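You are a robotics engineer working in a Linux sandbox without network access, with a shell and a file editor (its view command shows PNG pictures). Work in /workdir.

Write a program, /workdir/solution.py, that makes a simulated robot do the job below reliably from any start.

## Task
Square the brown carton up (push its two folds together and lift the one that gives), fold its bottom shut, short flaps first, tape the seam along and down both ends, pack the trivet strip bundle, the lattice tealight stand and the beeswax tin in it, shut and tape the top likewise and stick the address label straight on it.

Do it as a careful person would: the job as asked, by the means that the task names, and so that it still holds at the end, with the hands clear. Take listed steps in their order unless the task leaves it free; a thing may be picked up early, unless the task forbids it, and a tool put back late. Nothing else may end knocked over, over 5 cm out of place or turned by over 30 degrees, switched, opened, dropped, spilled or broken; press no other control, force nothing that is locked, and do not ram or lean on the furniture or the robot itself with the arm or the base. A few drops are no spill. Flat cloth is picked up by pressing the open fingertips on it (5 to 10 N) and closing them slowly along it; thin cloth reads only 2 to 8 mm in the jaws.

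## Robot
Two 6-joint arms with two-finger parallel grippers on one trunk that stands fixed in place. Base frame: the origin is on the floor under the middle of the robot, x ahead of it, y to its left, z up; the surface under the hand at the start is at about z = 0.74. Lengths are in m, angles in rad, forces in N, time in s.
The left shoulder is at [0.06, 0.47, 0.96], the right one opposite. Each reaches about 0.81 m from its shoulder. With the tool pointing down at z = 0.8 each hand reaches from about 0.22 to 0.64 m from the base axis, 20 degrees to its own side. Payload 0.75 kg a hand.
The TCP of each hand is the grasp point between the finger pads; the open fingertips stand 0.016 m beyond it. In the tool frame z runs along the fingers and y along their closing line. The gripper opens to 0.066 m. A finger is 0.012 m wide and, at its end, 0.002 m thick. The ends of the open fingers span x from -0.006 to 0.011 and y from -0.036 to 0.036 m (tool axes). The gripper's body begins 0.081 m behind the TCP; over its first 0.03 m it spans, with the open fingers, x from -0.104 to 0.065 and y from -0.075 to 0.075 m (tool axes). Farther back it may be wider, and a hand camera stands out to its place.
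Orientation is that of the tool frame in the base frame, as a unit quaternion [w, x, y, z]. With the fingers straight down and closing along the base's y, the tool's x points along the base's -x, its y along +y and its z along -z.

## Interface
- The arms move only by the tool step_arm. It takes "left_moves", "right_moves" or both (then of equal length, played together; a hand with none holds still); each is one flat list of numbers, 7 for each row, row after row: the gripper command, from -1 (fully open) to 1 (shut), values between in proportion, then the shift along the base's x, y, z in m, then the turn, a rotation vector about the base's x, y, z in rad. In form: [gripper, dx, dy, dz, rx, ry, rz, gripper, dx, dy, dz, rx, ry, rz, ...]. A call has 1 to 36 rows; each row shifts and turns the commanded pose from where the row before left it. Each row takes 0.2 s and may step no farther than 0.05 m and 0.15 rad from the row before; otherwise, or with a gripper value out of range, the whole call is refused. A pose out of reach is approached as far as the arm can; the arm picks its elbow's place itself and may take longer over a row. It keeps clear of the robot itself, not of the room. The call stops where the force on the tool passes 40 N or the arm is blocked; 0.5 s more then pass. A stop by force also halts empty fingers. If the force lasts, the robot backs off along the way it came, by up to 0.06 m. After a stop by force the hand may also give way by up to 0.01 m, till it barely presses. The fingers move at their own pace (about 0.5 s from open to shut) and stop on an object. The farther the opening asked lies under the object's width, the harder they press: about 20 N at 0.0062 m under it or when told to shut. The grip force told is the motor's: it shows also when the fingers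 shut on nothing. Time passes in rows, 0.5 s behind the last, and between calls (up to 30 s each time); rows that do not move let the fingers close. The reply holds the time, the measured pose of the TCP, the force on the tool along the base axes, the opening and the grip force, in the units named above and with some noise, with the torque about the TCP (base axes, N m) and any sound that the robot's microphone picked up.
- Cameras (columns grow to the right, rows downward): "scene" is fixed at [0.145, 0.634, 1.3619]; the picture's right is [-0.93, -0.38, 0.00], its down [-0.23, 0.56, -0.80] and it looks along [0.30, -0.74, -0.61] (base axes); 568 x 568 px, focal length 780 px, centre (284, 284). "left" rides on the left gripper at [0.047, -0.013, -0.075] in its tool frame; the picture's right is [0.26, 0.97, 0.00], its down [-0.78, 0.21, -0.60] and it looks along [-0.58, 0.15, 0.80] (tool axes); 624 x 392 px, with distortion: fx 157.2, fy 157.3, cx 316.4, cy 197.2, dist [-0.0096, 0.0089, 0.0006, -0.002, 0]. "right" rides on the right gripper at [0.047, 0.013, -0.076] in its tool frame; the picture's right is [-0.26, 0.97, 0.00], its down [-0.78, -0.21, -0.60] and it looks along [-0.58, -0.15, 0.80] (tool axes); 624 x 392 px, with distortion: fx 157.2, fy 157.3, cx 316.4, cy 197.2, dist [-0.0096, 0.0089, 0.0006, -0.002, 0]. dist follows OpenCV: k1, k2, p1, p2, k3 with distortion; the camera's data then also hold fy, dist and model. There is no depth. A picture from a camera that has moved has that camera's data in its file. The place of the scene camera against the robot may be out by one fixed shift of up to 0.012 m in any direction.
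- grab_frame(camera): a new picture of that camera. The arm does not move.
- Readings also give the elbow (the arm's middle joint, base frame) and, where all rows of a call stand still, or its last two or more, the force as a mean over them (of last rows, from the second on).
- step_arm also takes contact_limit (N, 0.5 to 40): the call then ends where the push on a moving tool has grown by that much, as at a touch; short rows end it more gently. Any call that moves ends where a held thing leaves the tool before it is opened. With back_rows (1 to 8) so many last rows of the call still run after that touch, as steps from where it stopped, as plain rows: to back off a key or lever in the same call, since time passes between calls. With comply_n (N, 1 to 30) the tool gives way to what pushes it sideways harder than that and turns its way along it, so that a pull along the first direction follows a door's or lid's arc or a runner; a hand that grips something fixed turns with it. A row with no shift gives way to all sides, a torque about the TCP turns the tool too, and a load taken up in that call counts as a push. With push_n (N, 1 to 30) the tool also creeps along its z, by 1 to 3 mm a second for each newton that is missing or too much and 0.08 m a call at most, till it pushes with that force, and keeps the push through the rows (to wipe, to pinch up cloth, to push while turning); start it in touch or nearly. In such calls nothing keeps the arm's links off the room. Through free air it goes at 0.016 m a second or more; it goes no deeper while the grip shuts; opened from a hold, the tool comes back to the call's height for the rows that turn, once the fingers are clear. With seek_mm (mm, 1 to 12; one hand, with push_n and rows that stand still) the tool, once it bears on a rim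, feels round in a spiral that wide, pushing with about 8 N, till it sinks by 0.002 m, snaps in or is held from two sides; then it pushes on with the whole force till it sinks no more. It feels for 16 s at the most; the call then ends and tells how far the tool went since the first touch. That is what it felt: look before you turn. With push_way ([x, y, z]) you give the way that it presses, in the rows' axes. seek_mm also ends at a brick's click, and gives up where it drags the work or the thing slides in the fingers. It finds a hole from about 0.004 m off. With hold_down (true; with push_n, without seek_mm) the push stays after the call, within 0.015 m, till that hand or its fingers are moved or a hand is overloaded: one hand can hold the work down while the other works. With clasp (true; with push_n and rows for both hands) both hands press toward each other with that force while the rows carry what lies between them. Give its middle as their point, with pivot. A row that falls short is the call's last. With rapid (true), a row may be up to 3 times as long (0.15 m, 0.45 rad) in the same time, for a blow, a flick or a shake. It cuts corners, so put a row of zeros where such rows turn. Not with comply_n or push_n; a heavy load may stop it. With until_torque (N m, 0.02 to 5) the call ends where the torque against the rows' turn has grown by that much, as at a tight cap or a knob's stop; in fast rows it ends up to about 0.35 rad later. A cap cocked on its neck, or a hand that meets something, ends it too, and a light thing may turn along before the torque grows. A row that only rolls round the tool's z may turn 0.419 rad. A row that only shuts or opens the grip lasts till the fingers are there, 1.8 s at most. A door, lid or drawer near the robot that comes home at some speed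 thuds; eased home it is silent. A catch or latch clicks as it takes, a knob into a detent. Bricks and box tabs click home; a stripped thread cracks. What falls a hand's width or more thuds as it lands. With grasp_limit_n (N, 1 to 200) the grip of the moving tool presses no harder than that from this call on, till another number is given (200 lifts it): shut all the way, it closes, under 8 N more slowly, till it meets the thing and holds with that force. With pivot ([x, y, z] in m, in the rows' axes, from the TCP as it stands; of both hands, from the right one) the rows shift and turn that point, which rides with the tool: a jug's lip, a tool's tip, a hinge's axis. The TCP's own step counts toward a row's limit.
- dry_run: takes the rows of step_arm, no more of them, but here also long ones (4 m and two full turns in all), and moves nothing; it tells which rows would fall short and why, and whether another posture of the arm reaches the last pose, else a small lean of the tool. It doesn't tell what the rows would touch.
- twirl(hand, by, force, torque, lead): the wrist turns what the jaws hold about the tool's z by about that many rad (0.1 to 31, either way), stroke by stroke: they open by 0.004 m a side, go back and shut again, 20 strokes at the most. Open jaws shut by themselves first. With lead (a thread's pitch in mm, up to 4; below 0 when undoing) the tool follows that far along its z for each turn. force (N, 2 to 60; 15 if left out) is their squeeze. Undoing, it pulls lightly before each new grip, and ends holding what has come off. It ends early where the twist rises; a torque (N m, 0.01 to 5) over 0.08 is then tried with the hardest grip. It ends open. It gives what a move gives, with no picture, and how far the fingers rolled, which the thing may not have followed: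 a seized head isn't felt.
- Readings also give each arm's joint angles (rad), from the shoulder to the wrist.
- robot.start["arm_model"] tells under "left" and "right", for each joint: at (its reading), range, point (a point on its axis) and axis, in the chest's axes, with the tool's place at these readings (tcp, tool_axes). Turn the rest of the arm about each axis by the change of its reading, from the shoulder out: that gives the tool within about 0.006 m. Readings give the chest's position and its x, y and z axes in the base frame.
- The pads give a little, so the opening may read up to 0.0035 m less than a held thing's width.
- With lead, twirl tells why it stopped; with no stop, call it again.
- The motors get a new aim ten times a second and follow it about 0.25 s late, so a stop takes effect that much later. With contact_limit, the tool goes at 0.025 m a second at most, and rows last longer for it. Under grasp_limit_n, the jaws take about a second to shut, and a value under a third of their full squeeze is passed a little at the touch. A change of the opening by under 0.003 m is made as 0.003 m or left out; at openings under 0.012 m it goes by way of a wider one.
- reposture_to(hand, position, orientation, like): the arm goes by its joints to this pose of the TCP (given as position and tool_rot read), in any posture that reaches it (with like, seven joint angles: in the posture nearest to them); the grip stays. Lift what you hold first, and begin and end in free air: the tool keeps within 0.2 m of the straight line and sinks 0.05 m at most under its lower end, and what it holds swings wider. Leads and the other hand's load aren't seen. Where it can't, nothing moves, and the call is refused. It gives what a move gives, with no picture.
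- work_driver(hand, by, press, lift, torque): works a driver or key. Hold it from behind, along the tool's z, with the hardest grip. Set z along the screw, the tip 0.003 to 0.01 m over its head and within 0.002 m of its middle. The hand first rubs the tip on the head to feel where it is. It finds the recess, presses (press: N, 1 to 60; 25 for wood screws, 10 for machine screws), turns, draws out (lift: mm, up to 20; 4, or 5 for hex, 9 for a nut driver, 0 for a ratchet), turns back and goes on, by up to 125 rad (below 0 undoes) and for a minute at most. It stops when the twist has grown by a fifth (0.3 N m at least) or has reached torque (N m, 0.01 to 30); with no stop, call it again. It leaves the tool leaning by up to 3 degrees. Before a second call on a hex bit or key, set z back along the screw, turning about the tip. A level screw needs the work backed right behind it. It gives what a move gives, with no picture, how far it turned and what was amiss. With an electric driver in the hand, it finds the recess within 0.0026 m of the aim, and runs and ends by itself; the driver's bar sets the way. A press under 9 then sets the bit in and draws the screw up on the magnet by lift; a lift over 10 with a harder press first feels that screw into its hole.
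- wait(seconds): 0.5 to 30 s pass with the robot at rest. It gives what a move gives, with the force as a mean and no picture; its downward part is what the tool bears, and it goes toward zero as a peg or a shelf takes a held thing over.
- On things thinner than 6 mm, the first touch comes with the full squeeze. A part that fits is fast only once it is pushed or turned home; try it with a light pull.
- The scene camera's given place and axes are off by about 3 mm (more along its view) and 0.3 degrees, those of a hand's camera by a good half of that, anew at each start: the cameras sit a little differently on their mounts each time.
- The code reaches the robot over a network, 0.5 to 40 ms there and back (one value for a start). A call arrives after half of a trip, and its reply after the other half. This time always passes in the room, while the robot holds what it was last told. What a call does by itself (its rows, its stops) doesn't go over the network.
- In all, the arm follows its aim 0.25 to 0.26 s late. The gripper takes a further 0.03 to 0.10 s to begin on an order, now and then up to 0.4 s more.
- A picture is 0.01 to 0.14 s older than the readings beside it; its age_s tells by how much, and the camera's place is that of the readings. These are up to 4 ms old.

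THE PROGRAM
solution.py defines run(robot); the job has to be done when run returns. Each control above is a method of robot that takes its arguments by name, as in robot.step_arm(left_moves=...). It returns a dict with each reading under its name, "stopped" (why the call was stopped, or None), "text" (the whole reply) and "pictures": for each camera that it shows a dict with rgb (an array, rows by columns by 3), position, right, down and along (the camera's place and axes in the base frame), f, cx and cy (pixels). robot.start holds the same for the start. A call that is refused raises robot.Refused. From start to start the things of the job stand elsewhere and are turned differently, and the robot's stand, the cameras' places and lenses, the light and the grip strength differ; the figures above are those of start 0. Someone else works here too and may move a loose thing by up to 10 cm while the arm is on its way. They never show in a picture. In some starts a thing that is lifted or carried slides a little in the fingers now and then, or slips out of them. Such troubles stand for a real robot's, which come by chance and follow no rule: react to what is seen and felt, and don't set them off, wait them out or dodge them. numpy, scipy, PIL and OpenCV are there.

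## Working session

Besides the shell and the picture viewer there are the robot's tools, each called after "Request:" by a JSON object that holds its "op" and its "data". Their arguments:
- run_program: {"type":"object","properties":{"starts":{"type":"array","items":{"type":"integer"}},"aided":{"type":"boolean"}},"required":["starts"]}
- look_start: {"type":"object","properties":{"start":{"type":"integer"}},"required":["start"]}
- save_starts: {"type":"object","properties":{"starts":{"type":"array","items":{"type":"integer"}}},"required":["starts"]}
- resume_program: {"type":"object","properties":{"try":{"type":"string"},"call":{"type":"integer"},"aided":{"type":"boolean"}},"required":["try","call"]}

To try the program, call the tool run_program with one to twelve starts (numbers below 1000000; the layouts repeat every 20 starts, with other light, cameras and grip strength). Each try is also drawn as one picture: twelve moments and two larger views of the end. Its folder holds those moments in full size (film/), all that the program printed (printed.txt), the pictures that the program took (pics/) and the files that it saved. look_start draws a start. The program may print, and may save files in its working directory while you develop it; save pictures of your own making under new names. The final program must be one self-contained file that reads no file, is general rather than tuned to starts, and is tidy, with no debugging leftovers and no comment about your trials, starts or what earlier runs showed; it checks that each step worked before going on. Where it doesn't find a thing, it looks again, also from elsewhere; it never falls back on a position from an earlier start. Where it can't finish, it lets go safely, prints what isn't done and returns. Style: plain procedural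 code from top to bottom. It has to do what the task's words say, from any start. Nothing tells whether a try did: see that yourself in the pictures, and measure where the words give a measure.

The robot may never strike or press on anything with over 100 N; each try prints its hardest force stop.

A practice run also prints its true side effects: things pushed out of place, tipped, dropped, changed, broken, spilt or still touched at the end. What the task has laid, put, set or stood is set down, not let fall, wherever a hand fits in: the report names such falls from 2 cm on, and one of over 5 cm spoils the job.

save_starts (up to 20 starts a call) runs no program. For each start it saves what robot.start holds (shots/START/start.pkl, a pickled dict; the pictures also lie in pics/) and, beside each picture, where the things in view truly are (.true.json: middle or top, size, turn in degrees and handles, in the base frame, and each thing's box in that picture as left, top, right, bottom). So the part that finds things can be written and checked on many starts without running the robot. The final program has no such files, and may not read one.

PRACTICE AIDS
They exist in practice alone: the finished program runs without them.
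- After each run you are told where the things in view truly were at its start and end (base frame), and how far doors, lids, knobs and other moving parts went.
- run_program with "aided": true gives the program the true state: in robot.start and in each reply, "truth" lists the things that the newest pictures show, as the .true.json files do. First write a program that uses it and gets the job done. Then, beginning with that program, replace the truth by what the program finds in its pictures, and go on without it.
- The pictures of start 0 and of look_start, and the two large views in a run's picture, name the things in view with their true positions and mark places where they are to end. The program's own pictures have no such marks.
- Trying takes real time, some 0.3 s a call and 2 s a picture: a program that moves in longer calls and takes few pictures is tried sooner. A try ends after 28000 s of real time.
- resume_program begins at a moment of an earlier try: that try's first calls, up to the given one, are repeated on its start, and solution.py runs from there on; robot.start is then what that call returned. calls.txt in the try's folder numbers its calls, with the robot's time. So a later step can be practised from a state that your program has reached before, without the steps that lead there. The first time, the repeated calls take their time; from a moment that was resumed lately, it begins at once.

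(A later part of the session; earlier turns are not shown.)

```bash
cd /workdir; cat dev/src/c_vision.py dev/src/d_find.py
```

```text
# ---------------------------------------------------------------- pictures

def ramp(values, low, high):
    return np.clip((values - low) / (high - low), 0, 1)


def colours(rgb):
    """Brightness and warmth, and how well each pixel fits each class of colour."""
    smooth = cv2.GaussianBlur(rgb.astype("f4"), (0, 0), 0.7) + 12
    light = np.log(smooth)
    tints = light[..., :2] - light[..., 1:]
    grey = np.vstack([tints[np.abs(tints).sum(-1) < 0.22][::16], np.zeros((1, 2), "f4")])
    red, yellow = np.moveaxis(tints - np.median(grey, 0), -1, 0)
    card = ramp(red + yellow, 0.15, 0.27)
    return {"light": smooth[..., 1], "warmth": smooth[..., 0] - smooth[..., 2], "card": card,
            "red": ramp(red, 0.42, 0.55), "yellow": ramp(yellow - red, 0.15, 0.25),
            "wood": card * ramp(red - yellow, -0.08, -0.03) * ramp(red, 0.55, 0.42),
            "white": ramp(light[..., 1], 4.95, 5.25) * (1 - card)}


def take(name):
    """A new picture, with what is needed to work out where its camera truly was."""
    shot = call("grab_frame", camera=name)["pictures"][name]
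    picture = {"name": name, "rgb": shot["rgb"], **colours(shot["rgb"]), "place": vec(*shot["position"]),
               "axes": np.column_stack([shot["right"], shot["down"], shot["along"]]),
               "focal": vec(shot["f"], shot.get("fy", shot["f"])), "centre": vec(shot["cx"], shot["cy"]),
               "lens": shot.get("dist", np.zeros(5)),
               "joints": {hand: read_joints(hand) for hand in HANDS},
               "gaps": {hand: opening(hand) for hand in HANDS}}
    height, width = picture["card"].shape
    pixels = np.stack(np.meshgrid(np.arange(2, width, 4), np.arange(2, height, 4)), -1)
    rays = np.dstack([(pixels - picture["centre"]) / picture["focal"], np.ones(pixels.shape[:2])])
    covered = hidden(2 * rays.reshape(-1, 3), seen_from(robot_boxes(picture), *camera_pose(picture)))
    clear = cv2.resize(1.0 - covered.reshape(rays.shape[:2]), (width - 4, height - 4))
    return {**picture, "clear": np.pad(clear, 2).astype("f4")}


def camera_pose(picture, x=None):
    """Where the camera was, by the calibration x."""
    x = BELIEF["x"] if x is None else x
    name, p, R = picture["name"], picture["place"], picture["axes"]
    mount = x[MOUNT[name]]
    p, R = p + R @ mount[:3], R @ rotation(mount[3:])
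    if name == "scene":
        return p, R
    read_p, read_R = forward(name, picture["joints"][name])
    true_p, true_R = forward(name, picture["joints"][name] + x[ZERO[name]])
    return true_p + true_R @ read_R.T @ (p - read_p), true_R @ read_R.T @ R


def project(picture, points):
    """The pixels of points that are given in the camera's axes."""
    x, y = (np.clip(points[..., i] / np.maximum(points[..., 2], 1e-3), -3, 3) for i in (0, 1))
    k1, k2, p1, p2, k3 = picture["lens"]
    r2 = x * x + y * y
    k = 1 + r2 * (k1 + r2 * (k2 + r2 * k3))
    bent = [x * k + 2 * p1 * x * y + p2 * (r2 + 2 * x * x), y * k + p1 * (r2 + 2 * y * y) + 2 * p2 * x * y]
    return np.stack(bent, -1) * picture["focal"] + picture["centre"]


def in_frame(picture, points):
    pixels = project(picture, points)
    size = vec(*picture["rgb"].shape[1::-1])
    return (points[..., 2] > 0.03) & (pixels > 2).all(-1) & (pixels < size - 3).all(-1)


def lookup(image, pixels):
    flat = pixels.reshape(len(pixels), -1, 2).astype("f4")
    values = cv2.remap(image, flat, None, cv2.INTER_LINEAR, borderMode=cv2.BORDER_REPLICATE)
    return values.reshape(pixels.shape[:-1] + image.shape[2:])


# Things are modelled as boxes: (middles, axes, half sizes), one row for each box.

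def as_boxes(boxes):
    return tuple(np.array(column) for column in zip(*boxes))


def seen_from(boxes, p, R):
    return (boxes[0] - p) @ R, R.T @ boxes[1], boxes[2]


def hidden(points, boxes):
    """Which of the points, in the camera's axes, lie behind one of the boxes."""
    middles, axes, halves = boxes
    origin = -np.einsum("kij,ki->kj", axes, middles)[:, None]
    rays = points @ axes + 1e-12
    halves = np.maximum(halves - 0.0004, 1e-5)[:, None]
    a, b = (-halves - origin) / rays, (halves - origin) / rays
    enter, leave = np.minimum(a, b).max(-1), np.maximum(a, b).min(-1)
    return ((enter < leave) & (enter < 0.999) & (leave > 0)).any(0)


DECK = vec(0, 0, 0.815), np.eye(3), vec(0.175, 0.6, 0.02)
FINGER = ((0.004, 0.012, 0.010, 0.0035), (-0.021, 0.013, 0.017, 0.007), (-0.046, 0.012, 0.023, 0.0095),
          (-0.07, 0.012, 0.025, 0.012))
BODY = [(vec(0, 0, -0.098), vec(0.022, 0.075, 0.017)), (vec(0.045, 0, -0.1), vec(0.02, 0.035, 0.022)),
        (vec(-0.05, 0, -0.135), vec(0.054, 0.035, 0.03)), (vec(0, 0, -0.165), vec(0.04, 0.04, 0.05))]


def hand_boxes(gap):
    """The fingers and the body of a gripper, in its tool's axes."""
    fingers = [(vec(0.002, s * (gap / 2 + thickness - 0.001), z), vec(width, thickness, length))
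               for s in (1, -1) for z, length, width, thickness in FINGER]
    return [(middle, np.eye(3), half) for middle, half in fingers + BODY]


def moved(boxes, p, R):
    return [(p + R @ middle, R @ axes, half) for middle, axes, half in boxes]


def robot_boxes(picture):
    """The parts of the robot that may hide something in a picture."""
    boxes = [DECK]
    for hand in HANDS:
        p, R, points, _ = chain(hand, picture["joints"][hand] + BELIEF["x"][ZERO[hand]])
        parts = hand_boxes(picture["gaps"][hand])
        boxes += moved(parts[:-len(BODY)] if hand == picture["name"] else parts, p, R)
        for a, b in ((points[1], points[2]), (points[2], points[4])):
            half = vec(0.04, 0.045, np.linalg.norm(b - a) / 2 + 0.02)
            boxes.append(((a + b) / 2, frame(b - a, Z + 0.01 * X), half))
    return as_boxes(boxes)


def edge_points(halves, spacing):
    """Points along the boxes' edges: their box, their place in it and the edge's direction."""
    rows = [(k, np.insert(vec(*signs), axis, t) * half, np.eye(3)[axis])
            for k, half in enumerate(halves) for axis in range(3)
            for signs in itertools.product((-1, 1), repeat=2)
            for count in [int(2 * half[axis] / spacing)]
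            for t in (np.arange(count) + 0.5) / max(count, 1) * 2 - 1]
    return tuple(np.array(column) for column in zip(*rows))


def placed(edges, boxes, chosen=slice(None), along=0):
    box, place, direction = (column[chosen] for column in edges)
    return boxes[0][box] + np.einsum("nij,nj->ni", boxes[1][box], place + along * direction)


def edge_profiles(picture, colour, boxes, points, across, reach):
    """For each point of a model's edges: how much like that edge the pixels across it look."""
    pixels, along = project(picture, points), across[:, ::-1] * vec(1, -1)
    steps = np.arange(-reach, reach + 1.0)
    grid = (pixels[:, None, None] + steps[:, None, None] * across[:, None, None]
            + vec(-2, 0, 2)[:, None] * along[:, None, None])
    strips = lookup(np.dstack([picture["light"], 1.5 * picture["warmth"], colour]), grid)
    strips[..., :2] /= strips[..., :1].mean((1, 2), keepdims=True)
    mean = strips.mean(2)
    slope = np.linalg.norm(np.gradient(mean[..., :2], axis=1), axis=-1)
    slant = np.linalg.norm(strips[:, :, 2, :2] - strips[:, :, 0, :2], axis=-1) / 4
    strength = np.maximum(slope - 1.5 * slant - 0.008, 0)
    peaks = (slope == maximum_filter1d(slope, 3, axis=1)) * strength / (strength + 0.04)
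    aside = np.c_[2.5 * across / picture["focal"], np.zeros(len(points))] * points[:, 2:]
    outline = hidden(9 * (points + aside), boxes) * 1.0 - hidden(9 * (points - aside), boxes)
    padded = np.pad(mean[..., 2], ((0, 0), (3, 3)), "edge")
    ahead, behind = padded[:, 6:], padded[:, :-6]
    inside = np.where(outline[:, None] > 0, ahead, behind)
    right_colours = np.where(outline[:, None] == 0, 0.6 * np.maximum(ahead, behind),
                             0.25 * inside + 0.75 * np.maximum(outline[:, None] * (ahead - behind), 0))
    return peaks * right_colours, slope, outline != 0


def search(profiles, weights, J, start, spread):
    """Samples ever closer round the step of the parameters that puts most points on edges."""
    reach, rows = profiles.shape[1] // 2, np.arange(len(J))
    step = np.zeros(len(start))
    for _ in range(4):
        blur = max(0.9, 0.35 * np.sqrt(np.median(np.einsum("ni,ij,nj->n", J, spread, J))))
        soft = np.max([np.roll(profiles, k, 1) * np.exp(-k * k / (2 * blur * blur))
                       for k in range(-int(2 * blur), int(2 * blur) + 1)], axis=0)
        soft[:, [0, -1]] = 0
        tries = np.vstack([step, CHANCE.multivariate_normal(step, spread, 600)])
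        places = np.clip(np.rint(tries @ J.T + reach), 0, 2 * reach).astype(int)
        merit = soft[rows, places] @ weights - 0.003 * weights.sum() * ((start + tries) ** 2).sum(1)
        best = tries[np.argsort(-merit)[:30]]
        step, spread = best.mean(0), 0.25 * spread + 0.75 * np.cov(best.T)
    return step, spread


def refine(profiles, slope, weights, J, start):
    """Least squares on the nearest edges: the step, its information and each point's support."""
    reach, rows = profiles.shape[1] // 2, np.arange(len(J))
    steps, step = np.arange(-reach, reach + 1.0), np.zeros(len(start))
    for _ in range(3):
        near = profiles * np.exp(-(steps - (J @ step)[:, None]) ** 2 / 3.4)
        k = np.clip(near.argmax(1), 1, 2 * reach - 1)
        support = near[rows, k]
        low, mid, high = (slope[rows, k + j] for j in (-1, 0, 1))
        found = steps[k] + np.clip(0.5 * (low - high) / np.minimum(low + high - 2 * mid, -1e-6), -0.5, 0.5)
        weighted = 0.25 * J.T * support * weights
        step = np.linalg.solve(weighted @ J + np.eye(len(step)), weighted @ found - start)
    return step, weighted @ J, support


def in_sight(picture, edges, boxes, robot):
    """The edge points that can be seen: their numbers and places, the way across them and their weights."""
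    points = placed(edges, boxes)
    chosen = np.flatnonzero(in_frame(picture, points))
    chosen = chosen[~hidden(points[chosen], boxes)]
    chosen = chosen[~hidden(points[chosen], robot)]
    along = project(picture, placed(edges, boxes, chosen, 0.002)) - project(picture, points[chosen])
    length = np.linalg.norm(along, axis=1) + 1e-9
    return chosen, points[chosen], along[:, ::-1] * vec(-1, 1) / length[:, None], np.minimum(2 * length, 1)


def fit_edges(picture, colour, edges, model, covariance):
    """Fits model(y), boxes in the camera's axes, to a picture; y is near 0 by the covariance.

    Gives y, its information, a score and the share of the visible outline that was found.
    """
    root = np.linalg.cholesky(covariance)
    w, spread = np.zeros(len(root)), np.eye(len(root))
    robot = seen_from(robot_boxes(picture), *camera_pose(picture))
    for turn in range(7):
        boxes = model(root @ w)
        chosen, points, across, weights = in_sight(picture, edges, boxes, robot)
        if len(chosen) < 10:
            return {"y": 0 * w, "information": 0 * spread, "score": 0, "share": 0}
        pixels = project(picture, points)
        J = np.array([((project(picture, placed(edges, model(root @ (w + 0.01 * e)), chosen)) - pixels)
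                       * across).sum(1) / 0.01 for e in np.eye(len(w))]).T
        reach = int(np.clip(2.5 * np.percentile(np.einsum("ni,ij,nj->n", J, spread, J), 80) ** 0.5, 6, 60))
        profiles, slope, outline = edge_profiles(picture, colour, boxes, points, across, reach)
        if turn < 4:
            step, spread = search(profiles, weights, J, w, spread)
            spread = (4 if turn < 3 else 0) * spread + 1e-4 * np.eye(len(w))
        else:
            step, information, support = refine(profiles, slope, weights, J, w)
        w = w + step
    back = np.linalg.inv(root)
    return {"y": root @ w, "information": back.T @ information @ back, "score": support @ weights,
            "share": ((support > 0.1) * weights) @ outline / (weights @ outline + 3)}


CHANCE = np.random.default_rng(0)


# ---------------------------------------------------------------- the carton's model
# Its x runs along the long walls and its z toward the top flaps. The walls are numbered
# round it, 0 and 2 being the long ones; flaps 0 to 3 are their top flaps and 4 to 7 their
# bottom flaps. A flap's angle is 0 in line with its wall and 90 when shut, and the corner
# angle between walls 0 and 3 is 2 when the carton lies flat and 90 when it is square.

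LENGTH, WIDTH, CARD, FLAP = 0.21, 0.14, 0.0035, 0.07
HINGE = (0.0505, 0.047) * 2
END, FLANK, LID = LENGTH / 2 + CARD, WIDTH / 2 + CARD, HINGE[0] + CARD / 2
PANELS = 0.5 * np.array([(LENGTH, 2 * HINGE[0], CARD), (WIDTH, 2 * HINGE[1], CARD)] * 2
                        + [(LENGTH - 2 * CARD, FLAP, CARD), (WIDTH - 2 * CARD, FLAP, CARD)] * 4)
CARTON_EDGES = edge_points(PANELS, 0.008)

# One belief holds the joints' zero errors, the cameras' mounts and the carton's state.
ZERO = {"left": slice(0, 6), "right": slice(6, 12)}
MOUNT = {"left": slice(12, 18), "right": slice(18, 24), "scene": slice(24, 30)}
PLACE, TURN, CORNER, FLAPS, CARTON = slice(30, 33), slice(33, 36), 36, slice(37, 45), slice(30, 45)
RIG_SPREAD = vec(*[0.035, 0.01, 0.012, 0.07, 0.035, 0.06] * 2, *([0.0018] * 3 + [0.003] * 3) * 2,
                 *[0.012] * 3, *[0.006] * 3)
BELIEF = {}


def folds(corner):
    """The four folds between the walls, in the carton's axes."""
    short, long = WIDTH * compass(-corner), LENGTH * X
    return np.array([-long - short, long - short, long + short, short - long]) / 2


def carton(x=None):
    """The carton's middle, axes, corner angle and flap angles."""
    x = BELIEF["x"] if x is None else x
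    return x[PLACE].copy(), rotation(x[TURN]) @ BELIEF["axes"], x[CORNER], x[FLAPS].copy()


def carton_boxes(p, R, corner, flaps):
    middles, axes = np.zeros((12, 3)), np.zeros((12, 3, 3))
    ends = folds(corner)
    for wall in range(4):
        a, b = ends[wall], ends[(wall + 1) % 4]
        along = unit(b - a)
        out = vec(-along[1], along[0], 0)
        middles[wall], axes[wall] = (a + b + CARD * out) / 2, (along, Z, out)
        for flap, up in ((wall, Z), (wall + 4, -Z)):
            c, s = cos(flaps[flap]), sin(flaps[flap])
            middles[flap + 4] = middles[wall] + HINGE[wall] * up + FLAP / 2 * (c * up - s * out)
            axes[flap + 4] = along, c * up - s * out, c * out + s * up
    return middles @ R.T + p, R @ axes.transpose(0, 2, 1), PANELS


def expect(p=None, R=None, corner=None, flaps=None):
    """Sets what the carton should be like after a step; flaps maps numbers to angles."""
    x = BELIEF["x"]
    now = carton()
    BELIEF["axes"], x[TURN] = now[1] if R is None else R, 0
    x[PLACE], x[CORNER] = now[0] if p is None else p, now[2] if corner is None else corner
    for flap, angle in (flaps or {}).items():
        x[FLAPS][flap] = angle


def doubt(slide=0.004, yaw=1.5, corner=0.0, flaps=None, rise=0.0005, tilt=0.2):
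    """Widens the belief by how far the carton may have got from what is expected."""
    angles = [(flaps or {}).get(flap, 0.2) for flap in range(8)]
    spread = vec(slide, slide, rise, *np.radians([tilt, tilt, yaw]), corner, *angles)
    BELIEF["P"][CARTON, CARTON] += np.diag(spread ** 2)


def observe(picture, tries=2):
    """Improves the belief by the carton's edges in a picture; tells how well they fitted."""
    def relative(x):
        eye, axes = camera_pose(picture, x)
        p, R, corner, flaps = carton(x)
        return (p - eye) @ axes, axes.T @ R, np.r_[corner, flaps]

    def change(x):
        p, R, shape = relative(x)
        return np.r_[p - start[0], turn_between(start[1], R), shape - start[2]]

    def model(y):
        shape = start[2] + y[6:]
        return carton_boxes(start[0] + y[:3], rotation(y[3:6]) @ start[1], shape[0], shape[1:])

    x, P = BELIEF["x"], BELIEF["P"]
    start = relative(x)
    H = np.array([change(x + 1e-4 * e) / 1e-4 for e in np.eye(len(x))]).T
    C = H @ P @ H.T + np.diag(vec(*[0.0007] * 3, *[0.003] * 3, 0.1, *[0.4] * 8) ** 2)
    fit = max((fit_edges(picture, picture["card"], CARTON_EDGES, model, C) for _ in range(tries)),
              key=lambda f: f["score"])
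    if fit["share"] < 0.5 or fit["score"] < 12:
        return 0
    gain = P @ H.T @ np.linalg.inv(C)
    left = np.linalg.inv(np.linalg.inv(C) + fit["information"])
    BELIEF.update(x=x + gain @ fit["y"], P=P - gain @ (C - left) @ gain.T)
    return fit["score"]


def upper_flaps():
    """The numbers of the flaps on top, the long ones first; none while the carton lies."""
    up = carton()[1][2, 2]
    return [flap + 4 * (up < 0) for flap in (0, 2, 1, 3) if abs(up) > 0.8]


def flap_angle(flap, pictures):
    """The angle at which the edges of a flap fit the pictures best."""
    p, R, corner, flaps = carton()
    box, place, direction = edge_points(PANELS[flap + 4][None], 0.005)
    edges = [column[place[:, 1] > 0.01 - FLAP / 2] for column in (box + flap + 4, place, direction)]
    angles = np.r_[flaps[flap], -60:111:2]
    merits = 6.0 * np.exp(-((angles - flaps[flap]) / 15) ** 2)
    for picture in pictures:
        eye = camera_pose(picture)
        robot = seen_from(robot_boxes(picture), *eye)
        for k, angle in enumerate(angles):
            flaps[flap] = angle
            boxes = seen_from(carton_boxes(p, R, corner, flaps), *eye)
            chosen, points, across, weights = in_sight(picture, edges, boxes, robot)
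            if len(chosen):
                profiles = edge_profiles(picture, picture["card"], boxes, points, across, 4)[0]
                merits[k] += ((profiles * np.exp(-np.arange(-4, 5) ** 2 / 5)).max(1) - 0.07) @ weights
    return angles[merits.argmax()]


# ---------------------------------------------------------------- finding things

SURVEY = {
    "left": ((-0.5, 0.3, 0.9, -0.1, 1.9, 1.5), (-0.6, 0.0, 1.9, -0.9, 0.7, 0.6),
             (-1.1, 0.7, 0.8, 0.0, 1.5, 0.6), (-1.2, 0.2, 1.8, 0.7, 0.4, -1.0),
             (-1.0, 0.2, 1.8, -0.7, 0.6, -1.7)),
    "right": ((-0.3, -0.1, 1.6, -0.2, 1.8, -2.1), (-0.9, 0.2, 2.0, 0.7, 1.7, 0.3),
              (0.0, -0.3, 2.4, 1.0, 0.9, -1.0), (0.6, 0.2, 1.0, -0.3, 1.8, -1.7),
              (0.6, 0.2, 1.4, -0.2, 1.7, -0.4), (0.9, 0.3, 1.4, -0.1, 1.3, 1.0))}


def survey(turn):
    """Pictures of the whole table from many sides, first by one hand and then by the other."""
    pictures = []
    travel({hand: vec(*HOME[hand], 0, 1.5, 0) for hand in HANDS}, dict.fromkeys(HANDS, OPEN))
    for hand in HANDS:
        for q in SURVEY[hand]:
            swing({hand: [vec(*q) + vec(0, 0, 0, turn, 0, 0)] * 2})
            pictures.append(take(hand))
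        pictures.append(take("scene"))
        go_home(hand)
    return pictures


def patch(middle, half_x, half_y, cell):
    """A level grid of points."""
    x, y = (cell * np.arange(-int(half / cell), int(half / cell) + 1) for half in (half_x, half_y))
    return level(middle) + np.stack(np.meshgrid(x, y, [0], indexing="ij"), -1)[:, :, 0]


def mosaic(pictures, colour, points):
    """How much of a colour the pictures show at the points, the steeper views counting more."""
    total, weight = np.zeros((2, *points.shape[:-1]))
    for picture in pictures:
        eye, axes = camera_pose(picture)
        rays = (points - eye) @ axes
        steep = (eye[2] - points[..., 2]) / np.linalg.norm(rays, axis=-1)
        pixels = project(picture, rays)
        seen = lookup(picture["clear"], pixels) * (rays[..., 2] > 0.03) * (steep > 0.35) * steep ** 2
        total += seen * lookup(picture[colour], pixels)
        weight += seen
    return total / (weight + 1e-6)


def oblong(length, width, x0=0, y0=0):
    return lambda x, y: np.maximum(np.abs(x - x0) - length / 2, np.abs(y - y0) - width / 2)


def disc(radius, x0=0, y0=0):
    return lambda x, y: np.hypot(x - x0, y - y0) - radius


# A look is a list of (colour, height, outline); an outline gives the distance to its edge.
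LOOKS = {
    "carton": [("card", 0.005, oblong(LENGTH + WIDTH, 2 * (HINGE[0] + FLAP)))],
    "trivet": [("wood", 0.019, lambda x, y: oblong(0.046, 0.042, 0.047)(np.abs(x), y)),
               ("white", 0.019, oblong(0.048, 0.042))],
    "stand": [("wood", 0.025, lambda x, y: np.maximum(oblong(0.052, 0.052)(x, y), -disc(0.018)(x, y))),
              ("white", 0.022, disc(0.018))],
    "tin": [("yellow", 0.02, disc(0.02))],
    "label": [("white", 0.075, oblong(0.114, 0.076))],
    "leaflet": [("white", 0.005, oblong(0.03, 0.42, 0.015))],
    "gun": [("red", 0.04, oblong(0.12, 0.022)), ("red", 0.054, disc(0.035, 0.13, 0.024))]}
EXTENT = {"carton": 0.24, "trivet": 0.09, "stand": 0.05, "tin": 0.035, "label": 0.085,
          "leaflet": 0.24, "gun": 0.18}
YAWS = {"carton": range(-180, 0, 3), "trivet": range(-90, 90, 6), "stand": range(0, 90, 10), "tin": [0],
        "label": range(-90, 90, 5), "leaflet": range(-30, 30, 3), "gun": range(-60, 60, 3)}
TABLE_TOP = vec(0.44, -0.22, 0), 0.34, 0.68


def best_match(name, pictures, area, cell, yaws):
    """How well, where and at which heading the look of a thing best fits within an area."""
    grid = patch(area[0], area[1] + EXTENT[name], area[2] + EXTENT[name], cell)
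    allowed = (np.abs(grid - level(area[0]))[..., :2] <= area[1:]).all(-1)
    views = [mosaic(pictures, colour, grid + (TABLE + height) * Z) for colour, height, _ in LOOKS[name]]
    found = []
    for yaw in yaws:
        x, y, _ = np.moveaxis(patch(NIL, EXTENT[name], EXTENT[name], cell) @ about(Z, yaw), -1, 0)
        merit = 0
        for view, (_, _, outline) in zip(views, LOOKS[name]):
            inside = ramp(outline(x, y), cell / 2, -cell / 2)
            border = (outline(x, y) < 0.006 + 0.1 * EXTENT[name]) - inside
            kernel = inside / inside.sum() - (0.5 if name == "carton" else 1) * border / border.sum()
            merit = merit + allowed * cv2.filter2D(view, -1, kernel) / len(views)
        found.append((merit.max(), yaw, np.unravel_index(merit.argmax(), merit.shape)))
    merit, yaw, cell = max(found)
    return merit, grid[cell], yaw


def locate(name, pictures, area=TABLE_TOP):
    """The merit, place and heading of a thing on the table."""
    _, place, yaw = best_match(name, pictures, area, 0.004, YAWS[name])
    return best_match(name, pictures, (place, 0.006, 0.006), 0.001, yaw + np.arange(-6, 7) * (name != "tin"))


def lying(yaw):
    """The axes of the carton when it lies on its front wall."""
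    return np.column_stack([compass(yaw), -Z, compass(yaw + 90)])


def calibrate(pictures):
    """Finds the flat carton, either way round, and fits the arms and cameras to it."""
    _, place, yaw = best_match("carton", pictures, (vec(0.35, -0.22, 0), 0.2, 0.3), 0.006, YAWS["carton"])
    prior = np.diag(RIG_SPREAD ** -2)
    for hand in HANDS:
        J = jacobian(hand, vec(*HOME[hand], 0, 1.5, 0))
        prior[ZERO[hand], ZERO[hand]] += J.T @ J / 0.012 ** 2
    outcomes = []
    for turn in (0, 180):
        BELIEF.update(x=np.zeros(45))
        expect(place + (TABLE + CARD + WIDTH * sin(2) / 2) * Z, lying(yaw + turn), 2)
        for _ in range(2):
            BELIEF["P"] = np.pad(np.linalg.inv(prior), (0, 15))
            doubt(0.015, 3, rise=0.0002, tilt=0.05)
            scores = [observe(picture) for picture in pictures]
        outcomes.append((sum(scores), np.count_nonzero(scores), dict(BELIEF)))
    _, fitted, belief = max(outcomes, key=lambda outcome: outcome[0])
    BELIEF.update(belief)
    return fitted >= 7


THING = {}
SURE = {"trivet": 0.5, "stand": 0.3, "tin": 0.4, "label": 0.55, "leaflet": 0.3, "gun": 0.45}


def find_everything():
    """Calibrates and notes where each thing is; looks round again if something is missing."""
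    pictures = []
    for turn in (0, 0.15):
        pictures += survey(turn)
        if calibrate(pictures):
            found = {name: locate(name, pictures) for name in SURE}
            THING.update({name: seen[1:] for name, seen in found.items() if seen[0] > SURE[name]})
            if len(THING) == len(SURE):
                return
    raise RuntimeError(f"found only {list(THING)}")


def look(*cameras, **doubts):
    """Brings the belief about the carton up to date, searching wider if it is not in place."""
    pictures = [take(camera) for camera in cameras or HANDS]
    doubt(**doubts)
    for _ in range(3):
        before = BELIEF["x"].copy(), BELIEF["P"].copy()
        if sum(observe(picture) for picture in pictures):
            for flap in upper_flaps():
                uncovered = flap % 2 == 0 or carton()[3][upper_flaps()[:2]].min() < 30
                if uncovered and before[1].diagonal()[FLAPS][flap] > 9:
                    BELIEF["x"][FLAPS][flap] = flap_angle(flap, pictures)
            BELIEF.update(x=np.r_[before[0][:CARTON.start], BELIEF["x"][CARTON]], P=before[1])
            if sum(observe(picture) for picture in pictures):
                return pictures
        doubt(0.025, 8)
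    raise RuntimeError("the carton is not to be seen where it should be")
```

```bash
cd /workdir; cat dev/src/e_carry.py dev/src/f_carton.py
```

```text
# ---------------------------------------------------------------- carrying the goods

GOODS = {"trivet": vec(0.14, 0.042, 0.019), "stand": vec(0.052, 0.052, 0.04), "tin": vec(0.05, 0.05, 0.02)}
GRIP_HEIGHT = {"trivet": 0.023, "stand": 0.039, "tin": 0.022}
SYMMETRY = {"trivet": 180, "stand": 90, "tin": 30}
LEANS = (0, 10, -10, 20, -20, 30, -30, 40, -40, 50, -50)


def block(middle, size):
    """A box that stands on the point middle."""
    return middle + size[2] / 2 * Z, np.eye(3), size / 2


def body(name, place, yaw):
    """The boxes of a thing. Its place is on the floor under it, the table's height being 0."""
    if name == "label":
        yaw, parts = wrap(yaw, 180), [block(0.015 * X, vec(0.146, 0.12, 0.076))]
    elif name == "gun":
        parts = [block(NIL, vec(0.13, 0.03, 0.044)), block(vec(0.125, 0.024, 0), vec(0.12, 0.11, 0.058)),
                 block(vec(0.21, -0.02, 0), vec(0.08, 0.055, 0.058))]
    elif name == "leaflet":
        parts = [(vec(0.097 + s * 0.046, 0, 0.133), about(Y, -20 * s), vec(0.003, 0.21, 0.141)) for s in (1, -1)]
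    elif name == "tin":
        parts = [(0.01 * Z, about(Z, a), GOODS[name] * vec(0.49, 0.13, 0.5)) for a in range(0, 180, 30)]
    else:
        parts = [block(NIL, GOODS[name])]
    return moved(parts, place + TABLE * Z, about(Z, yaw))


def obstacles(*but):
    boxes = [DECK] + [box for name in THING if name not in but for box in body(name, *THING[name])]
    return as_boxes(boxes + ([] if "carton" in but else list(zip(*carton_boxes(*carton())))))


def outline(boxes):
    boxes = as_boxes(boxes)
    return placed(edge_points(np.maximum(boxes[2], 0.005), 0.01), boxes)


def clearance(points, boxes):
    """How near the points come to the boxes."""
    beyond = np.abs((points - boxes[0][:, None]) @ boxes[1]) - boxes[2][:, None]
    return (np.linalg.norm(np.maximum(beyond, 0), axis=-1) + np.minimum(beyond.max(-1), 0)).min()


OPEN_HAND = outline(hand_boxes(OPEN))
LETTING_GO = {name: outline(hand_boxes(size[1] + 0.008)) for name, size in GOODS.items()}


def hand_room(p, R, boxes, points=OPEN_HAND):
    points = points @ R.T + p
    near = np.linalg.norm(np.maximum(np.abs(((p - boxes[0])[:, None] @ boxes[1])[:, 0]) - boxes[2], 0), axis=1) < 0.2
    return clearance(points, [column[near] for column in boxes]) if near.any() else 0.1


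def grasps(hand, name, place, yaw, lean, boxes):
    """The poses, with their room, in which a hand can hold a good at a place.

    In the carton the hand may also tilt sideways, so that the good lands on one edge first.
    """
    found = []
    tilts = (0, 8, -8, 14, -14) if place[2] else (0,)
    points = LETTING_GO[name] if place[2] else OPEN_HAND
    for way, tilt in itertools.product(yaw + np.arange(0, 360, SYMMETRY[name]), tilts):
        R = about(compass(way), tilt) @ frame(sin(lean) * compass(way) - cos(lean) * Z, compass(way))
        p = place + (TABLE + GRIP_HEIGHT[name] + GOODS[name][1] / 2 * abs(sin(tilt))) * Z - 0.0025 * R[:, 0]
        if postures(hand, p + 0.07 * Z, R) and postures(hand, p, R):
            found.append((hand_room(p, R, boxes, points) - 0.00005 * abs(tilt), p, R))
    return sorted((g for g in found if g[0] > (0.0045 if place[2] else 0.003)), key=lambda g: -g[0])


def carry_path(start, end, height, turn):
    """Up from one grasp, across at a height while turning about the upright, and down to the other."""
    above = start[0] + 0.07 * Z, start[1]
    across = [(level(start[0] + t * (end[0] - start[0])) + height * Z, about(Z, t * turn) @ start[1])
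              for t in np.r_[0, shares(max(8, abs(turn) / 7))]]
    return [above, start, above, *across, (across[-1][0], end[1]), end]


def route(hand, name, origin, starts, ends, boxes):
    """The room, path and turn of the best way from one of some grasps to one of some others."""
    pairs = sorted(itertools.product(starts[:4], ends[:4]), key=lambda pair: -min(pair[0][0], pair[1][0]))
    for (room, *start), (other, *end) in pairs:
        short = wrap(heading(end[1][:, 1]) - heading(start[1][:, 1]))
        for turn, height in itertools.product((short, short - 360 * np.sign(short)), (0.87, 0.965)):
            path = carry_path(start, end, height, turn)
            if abs(turn) < 230 and best_posture(hand, path)[0] > 0.02:
                points = np.vstack([OPEN_HAND, (outline(body(name, *origin)) - start[0]) @ start[1]])
                if all(hand_room(*aim, boxes, points) > 0.005 for aim in path[3:-2]):
                    return min(room, other, 0.016), path, turn
    return 0, None, 0


def plan_carry(name, targets):
    """The best way found of taking a good to one of the targets, which come in order of merit."""
    boxes = obstacles(name)
    picks = {(hand, lean): grasps(hand, name, *THING[name], lean, boxes) for hand in HANDS for lean in LEANS}
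    best = (0, None)
    for rank, target in enumerate(itertools.islice(targets, 60) if any(picks.values()) else []):
        for (hand, lean), starts in picks.items():
            worth = 1 - abs(lean) / 160 - rank / 80
            if starts and worth * min(starts[0][0], 0.016) > best[0]:
                ends = grasps(hand, name, *target, lean, boxes)
                room, path, turn = route(hand, name, THING[name], starts, ends, boxes)
                if worth * room > best[0]:
                    best = worth * room, (hand, path, (target[0], THING[name][1] + turn))
    return best[1]


def overhead(hand, p, R):
    """The highest pose over a given one that is worth going to and within reach."""
    return next(((p + up * Z, R) for up in np.arange(0.98 - p[2], 0, -0.02) if postures(hand, p + (up + 0.02) * Z, R)),
                (p, R))


def refind(name, hand):
    """Looks for a thing from where the hand is; tells whether it is still in its place."""
    place, yaw = THING[name]
    pictures = [take(hand)]
    merit, *seen = locate(name, pictures, (place, 0.02, 0.02))
    if merit > SURE[name] and np.linalg.norm(seen[0] - place) < 0.012:
        THING[name] = seen[0], yaw + wrap(seen[1] - yaw, SYMMETRY.get(name, 360)) * (name != "tin")
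        return True
    return False


def search_for(name):
    """Looks for a thing that has been moved, first from above its last place, then everywhere."""
    pictures = []
    for hand, q in sorted(((hand, vec(*q)) for hand in HANDS for q in SURVEY[hand]),
                          key=lambda view: np.linalg.norm(level(forward(*view)[0]) - THING[name][0])):
        travel({hand: q}, {hand: OPEN})
        pictures.append(take(hand))
        go_home(hand)
        merit, *seen = locate(name, pictures, (THING[name][0], 0.16, 0.16))
        if len(pictures) > 2 and merit > SURE[name]:
            THING[name] = tuple(seen)
            return
    raise RuntimeError(f"the {name} is lost")


def carry(name, find_targets):
    """Takes a good to one of the targets; tells whether any of them was within reach."""
    for _ in range(5):
        plan = plan_carry(name, find_targets())
        if not plan:
            return False
        hand, path, target = plan
        before = THING[name]
        stand_back(OTHER[hand])
        reach({hand: [(*overhead(hand, *path[0]), OPEN)] + path})
        go({hand: path[0]})
        arrived = refind(name, hand)
        if arrived:
            turn = THING[name][1] - before[1]
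            start = THING[name][0] + about(Z, turn) @ (path[1][0] - before[0]), about(Z, turn) @ path[1][1]
            path = carry_path(start, path[-1], path[3][0][2], target[1] - THING[name][1])
            arrived = pick_and_put(hand, GOODS[name][1], path, target[0][2] > 0)
        go({hand: overhead(hand, ARM[hand]["p"], ARM[hand]["R"])}, step=0.02)
        go_home(hand)
        if arrived:
            THING[name] = target
            return True
        search_for(name)
    raise RuntimeError(f"the {name} could not be carried")


def pick_and_put(hand, width, path, boxed):
    """Grips gently, carries, sets down and lets go; tells whether the good came all the way."""
    def holding():
        return abs(opening(hand) - width) < 0.007

    end, R = path[-1]
    go({hand: path[0]})
    settle(hand, within=0.002)
    go({hand: path[1]}, step=0.015)
    go({hand: (None, None, width - 0.012)}, still=3, grasp_limit_n=12)
    arrived = holding()
    if arrived:
        try:
            go({hand: path[2]}, step=0.015)
            go({hand: path[3]})
            play({hand: path[4:-1]})
            if boxed:
                before = carton()[0]
                look(hand, slide=0.002)
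                end = end + level(carton()[0] - before)
                go({hand: (level(end) + path[-2][0][2] * Z,)})
            go({hand: (end + 0.07 * Z,)}, step=0.02)
            settle(hand, within=0.002)
            go({hand: (end + 0.008 * Z,)}, step=0.015)
            settle(hand, within=0.002)
            arrived = holding()
            go({hand: (end - 0.002 * Z,)}, step=0.004, free=False)
        except RuntimeError:
            if holding():
                raise
            arrived = False
    go({hand: (None, None, min(width + 0.01, OPEN))}, still=1, grasp_limit_n=200)
    return arrived


def table_places(name, wish, busy=None):
    """Free places for a good among the other things, the nearest to the wished one first."""
    others = obstacles(name)
    leftmost = THING["label"][0][1] + 0.1
    shape = outline(body(name, NIL, 0))
    places = [vec(x, y, 0) for x in np.arange(0.26, 0.61, 0.02) for y in np.arange(leftmost - 0.03, -0.3, -0.02)]
    for place in sorted(places, key=lambda place: np.linalg.norm(place - wish)):
        for yaw in {"trivet": (0, 45, 90, 135), "stand": (0, 45), "tin": (0,)}[name]:
            points = shape @ about(Z, yaw).T + place
            on_table = points[:, 0].min() > 0.225 and points[:, 1].max() < leftmost
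            if on_table and clearance(points, others) > 0.012 and (busy is None or clearance(points, busy) > 0.007):
                yield place, yaw


def bring(name, find_targets):
    """Takes a good to one of the targets, if need be by way of places nearer to both arms."""
    def nearer():
        now = np.linalg.norm(THING[name][0] - middle)
        return itertools.takewhile(lambda place: np.linalg.norm(place[0] - middle) < now - 0.04, table_places(name, middle))

    middle = SITE["spot"] + vec(-0.04, 0.19, 0)
    while not carry(name, find_targets):
        if not carry(name, nearer):
            return False
    return True


def make_room(busy):
    """Moves aside those goods that are in the way, or that the standing carton would hem in."""
    def in_reach(name, place):
        shell = block(SITE["spot"] + TABLE * Z, vec(0.27, 2 * END, 0.17))
        boxes = as_boxes([*zip(*obstacles("carton", *GOODS)), shell])
        return any(room > 0.008 and best_posture("left", [(p, R), (p + 0.11 * Z, R)])[0] > 0.1
                   for lean in LEANS[:7] for room, p, R in grasps("left", name, *place, lean, boxes))

    def better_places(name):
        return lambda: (place for place in table_places(name, THING[name][0], busy) if in_reach(name, place))

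    for _ in range(2 * len(GOODS)):
        in_the_way = [name for name in GOODS if clearance(outline(body(name, *THING[name])), busy) < 0.005]
        hemmed_in = [name for name in GOODS if name not in in_the_way and not in_reach(name, THING[name])]
        if not any(bring(name, better_places(name)) for name in in_the_way + hemmed_in) and not any(
                bring(name, lambda: table_places(name, THING[name][0], busy)) for name in in_the_way):
            break
    if in_the_way:
        raise RuntimeError(f"there is no room to put the {in_the_way[0]} aside")


# ---------------------------------------------------------------- erecting the carton

SITE = {}
ON_FLAPS = TABLE + HINGE[0] + FLAP
ON_BOTTOM = TABLE + LID
CLASP_GAP, CLASP_SHIFT = 0.032, 0.048


def outward(R, hand):
    """The direction out of that end of the carton which is nearer to a hand."""
    return R[:, 0] * np.sign(R[1, 0]) * SIDE[hand]


def fold_tool(R, hand):
    return frame(-cos(38) * Z - sin(38) * outward(R, hand), -X)


def clasp_aim(hand, p, R, grip, back=0.0, force=0.0):
    """Open fingertips on an end wall. The grip is (place, camera's side, lean) in the carton's axes."""
    out = outward(R, hand)
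    point = p + R @ grip[0] + (END + back) * out
    return *touching(point, -out, R @ grip[1], grip[2]), CLASP_GAP, -force * out


def away(R):
    """The level direction across the carton, away from the robot."""
    return unit(np.cross(outward(R, "left"), Z))


def roll_path(p, R, rising, end, offset, camera, lean=0):
    """The carton's poses, each with its grip, as it is lifted, rolled a quarter and set down."""
    turn = wrap(90 - heading(R[:, 0]), 180)
    path = [(p, R, (offset @ R, camera @ R, 0))]
    for t in np.linspace(0, 1, 16):
        axes = about(Z, t * turn) @ about(np.cross(rising, Z), 90 * t) @ R
        path.append((level(p + t * (end - p)) + 0.9 * Z, axes, (offset @ R, camera @ R, t * lean)))
    return path + [(end, *path[-1][1:])]


def onto_flaps(p, R, corner, spot):
    middle = level(p + CLASP_SHIFT / np.tan(np.radians(corner)) * R[:, 0]) + (TABLE + FLANK) * Z
    return roll_path(middle, R, -R[:, 2], spot + ON_FLAPS * Z, CLASP_SHIFT * Z, R[:, 2])


def onto_side(p, R, _, spot):
    return roll_path(p, R, away(R), spot + (TABLE + FLANK) * Z, CLASP_SHIFT * away(R), -Z)


def onto_bottom(p, R, _, spot):
    return roll_path(p, R, R[:, 2], spot + ON_BOTTOM * Z, CLASP_SHIFT * Z + 0.033 * R[:, 2], -R[:, 2], -12)


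def plan_site():
    """Chooses where to open and to work the carton; gives the boxes that must then be free."""
    p, R, _, _ = carton()
    fixed = obstacles("carton", *GOODS)
    goods = [outline(body(name, *THING[name])) for name in GOODS]

    def clasps(*steps):
        return [(hand, *clasp_aim(hand, *step, back)[:2])
                for step in steps for hand in HANDS for back in (0, 0.02)]

    def opening_needs(place, turn):
        axes = lying(90 * np.sign(R[1, 0]) + turn)
        poses = clasps(onto_flaps(place - WIDTH / 2 * axes[:, 0], axes, 90, place)[0])
        poses += [(hand, *tip_at(place + TABLE * Z + far * outward(axes, hand), fold_tool(axes, hand)))
                  for hand in HANDS for far in (0.175, 0.195)]
        bent = place - 0.12 * axes[:, 0] + (TABLE + 0.053) * Z
        slid = [blend((p, R), (place + p[2] * Z, axes), t) for t in (0.25, 0.5, 0.75, 1)]
        return poses, [*zip(*carton_boxes(bent, axes, 135, np.zeros(8)))] + [
            (*step, vec(LENGTH + WIDTH, 0.01, 2 * (HINGE[0] + FLAP)) / 2) for step in slid]

    def working_needs(place, _):
        first = onto_side(place + ON_FLAPS * Z, frame(-Z, Y), 90, place)
        second = onto_bottom(*first[-1][:2], 90, place)
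        sizes = [(yaw, vec(2 * END + 0.02, 2 * FLANK + 0.01, 0.1)) for yaw in range(0, 180, 20)]
        sizes.append((90, vec(2 * END + 0.01, 2 * (HINGE[0] + FLAP) + 0.01, 0.1)))
        return clasps(first[0], first[-1], second[0], second[-1]), [
            box for yaw, size in sizes for box in moved([block(NIL, size)], place + TABLE * Z, about(Z, yaw))]

    def best(needs, usual, shifts, turns):
        rated = []
        for x, y, turn in itertools.product((0.32, 0.31), usual + shifts, turns):
            poses, boxes = needs(vec(x, y, 0), turn)
            room = min(hand_room(*aim, fixed) if postures(hand, *aim) else -1 for hand, *aim in poses)
            boxes += [box for _, *aim in poses for box in moved(hand_boxes(CLASP_GAP), *aim)]
            in_the_way = sum(clearance(points, as_boxes(boxes)) < 0.005 for points in goods)
            cost = (400 * max(0.006 - room, 0) + 0.8 * in_the_way
                    + 12 * abs(y - usual) + 30 * (0.32 - x) + 0.05 * abs(turn))
            rated.append((cost, (vec(x, y, 0), turn), boxes))
        return min(rated, key=lambda r: r[0])[1:]

    (SITE["spot"], _), working = best(working_needs, -0.17, np.arange(-0.02, 0.07, 0.01), [0])
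    SITE["flat"], unfolding = best(opening_needs, -0.21, np.arange(-0.04, 0.17, 0.02), (0, -8, -16))
    return as_boxes(working + unfolding)


def drag():
    """Slides the flat carton under the open fingertips to where it is to be opened."""
    goal, slant = SITE["flat"]
    for attempt in range(5):
        p, R, _, _ = carton()
        turn = wrap(90 + slant - heading(R[:, 0]), 180)
        if np.abs(level(p) - goal).max() < 0.008 and abs(turn) < 3:
            return
        spot = np.clip(0.3 - p[0], 0, 0.04) * away(R) + 0.01 * R[:, 0]
        path = [touching(level(p + t * (goal - p)) + about(Z, t * turn) @ spot + (TABLE + 0.012) * Z,
                         -Z, -about(Z, t * turn) @ away(R), 0) for t in np.linspace(0, 1, 15)]
        if attempt == 0:
            reach({"right": [(path[0][0] + 0.15 * Z, path[0][1], OPEN)] + path})
            look("right", slide=0.003)
            if np.linalg.norm(carton()[0] - p) > 0.01:
                continue
        go({"right": (path[0][0] + 0.015 * Z, path[0][1])})
        go({"right": (*path[0], None, -9 * Z)}, step=0.006, free=False)
        play({"right": [(*aim, None, -9 * Z) for aim in path]}, free=False)
        went = level(pose("right")[0] - path[-1][0])
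        go({"right": (ARM["right"]["p"] + 0.01 * Z,)}, step=0.006, free=False)
        shift({"right": 0.15 * Z})
        expect(goal + went + p[2] * Z, about(Z, turn) @ R)
        look("right", slide=0.012, yaw=5)
    raise RuntimeError("the flat carton would not slide into place")


def open_folds(height):
    """Pushes the two folds together, lifts the one that gives and bends it well past square."""
    p, R, _, _ = carton()
    u = unit(level(R[:, 0]))
    anchor, lifter = HANDS if u[1] < 0 else HANDS[::-1]
    tools = {hand: fold_tool(R, hand) for hand in HANDS}

    def beside(back, z):
        return {hand: (*tip_at(level(carton()[0]) + (0.175 + back) * outward(carton()[1], hand) + z * Z, tools[hand]), 0)
                for hand in HANDS}

    reach({hand: [(*beside(0.04, TABLE + 0.13)[hand][:2], OPEN), beside(0, TABLE)[hand]] for hand in HANDS})
    look(slide=0.002, yaw=0.5)
    go(beside(0.018, TABLE + 0.012))
    go(beside(0.015, TABLE - 0.008), step=0.005, free=False)
    touch = {hand: fingertips(hand)[2] for hand in HANDS}
    ends = {anchor: beside(0.004, touch[anchor] + 0.001)[anchor][0], lifter: beside(0.004, touch[lifter] + height)[lifter][0]}
    go({hand: (ends[hand] + 0.011 * outward(R, hand) + 0.001 * Z,) for hand in HANDS})
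    go({hand: (ends[hand],) for hand in HANDS}, step=0.005)
    settle(*HANDS, within=0.0007, weights=vec(0.3, 0.3, 1))
    ends = {anchor: ends[anchor] + 0.003 * u - 0.001 * Z, lifter: ends[lifter] - 0.005 * u}
    for force, lift in ((2, 0), (10, 0), (14, 0.012)):
        go({anchor: (ends[anchor], None, None, force * u), lifter: (ends[lifter] + lift * Z, None, None, -force * u)},
           step=0.004, still=2 * (lift > 0))
        print('   fold',force,[(h,((fingertips(h)[2]-touch[h])*1000).round(1),((pose(h)[0]-ARM[h]['p'])@u*1000).round(1)) for h in HANDS])
    base, start = pose(anchor)[0], pose(lifter)[0]

    def arc(angle):
        return start + WIDTH * ((cos(angle) - cos(7)) * u + (sin(angle) - sin(7)) * Z)

    for angle, force in ((12, 10), (20, 7), (35, 5), (50, 4), (65, 3), (80, 3)):
        push = force * unit(arc(angle) - base)
        go({anchor: (base, None, None, push - 4 * Z), lifter: (arc(angle), None, None, -push)}, step=0.008)
        print('   arc',angle,[(h,((pose(h)[0]-ARM[h]['p'])*1000).round(0)) for h in HANDS])
    go({lifter: (arc(88), None, None, -u - 3 * Z)}, step=0.008)
    go({anchor: (base - 0.03 * u + 0.03 * Z,)})
    go({anchor: (base - 0.12 * u + 0.2 * Z, None, OPEN)})
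    play({lifter: [(arc(angle), None, None, -u - 3 * Z) for angle in np.arange(90, 136, 3)]})
    call("wait", seconds=3)
    play({lifter: [(arc(angle) + 0.015 * Z,) for angle in np.arange(130, 74, -5)]}, free=False)
    go({lifter: (ARM[lifter]["p"] + 0.06 * u + 0.08 * Z, None, OPEN)}, step=0.02)
    expect(level(p) - WIDTH / 2 * (1 - cos(83)) * u + (TABLE + CARD + WIDTH / 2 * sin(83)) * Z, corner=83)
    look(slide=0.01, yaw=3, corner=5, rise=0.001, flaps=dict.fromkeys(range(8), 1))


def roll_over(plan):
    """Clasps the carton by its ends and takes it along the path that a plan gives."""
    def aims(step, back=0.0, force=0.0, up=0.0):
        return {hand: clasp_aim(hand, step[0] + up * Z, *step[1:], back + felt[hand], force) for hand in HANDS}

    felt = dict.fromkeys(HANDS, 0)
    path = plan(*carton()[:3], SITE["spot"])
    reach({hand: [(*aims(path[0], 0.07, up=0.1)[hand][:2], OPEN)] + [aims(step)[hand] for step in path] for hand in HANDS})
    go({hand: (*aim[:2], OPEN) for hand, aim in aims(path[0], 0.06, up=0.05).items()})
    look(slide=0.002, yaw=0.5, corner=0.5)
    path = plan(*carton()[:3], SITE["spot"])
    go(aims(path[0], 0.025, up=0.03))
    go(aims(path[0], 0.02))
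    settle(*HANDS, within=0.002)
    go(aims(path[0], -0.008), step=0.006, free=False)
    felt = {hand: (pose(hand)[0] - ARM[hand]["p"]) @ outward(path[0][1], hand) - 0.008 for hand in HANDS}
    print('   felt',felt)
    go(aims(path[0], force=7))
    go(aims(path[1], force=7), step=0.015)
    play({hand: [aims(step, force=7)[hand] for step in path[2:-1]] for hand in HANDS})
    print('   held',[(h,((pose(h)[0]-ARM[h]['p'])*1000).round(0)) for h in HANDS])
    go(aims(path[-1], force=7, up=0.015), step=0.015)
    go(aims(path[-1], force=7, up=-0.003), step=0.005)
    go(aims(path[-1], 0.02), step=0.01, free=False)
    go(aims(path[-1], 0.025, up=0.03))
    go({hand: (*aim[:2], OPEN) for hand, aim in aims(path[-1], 0.08, up=0.1).items()})
    expect(*path[-1][:2])
    look(slide=0.008, yaw=3, corner=4, rise=0.001, flaps=dict.fromkeys(range(8), 1.5))
```

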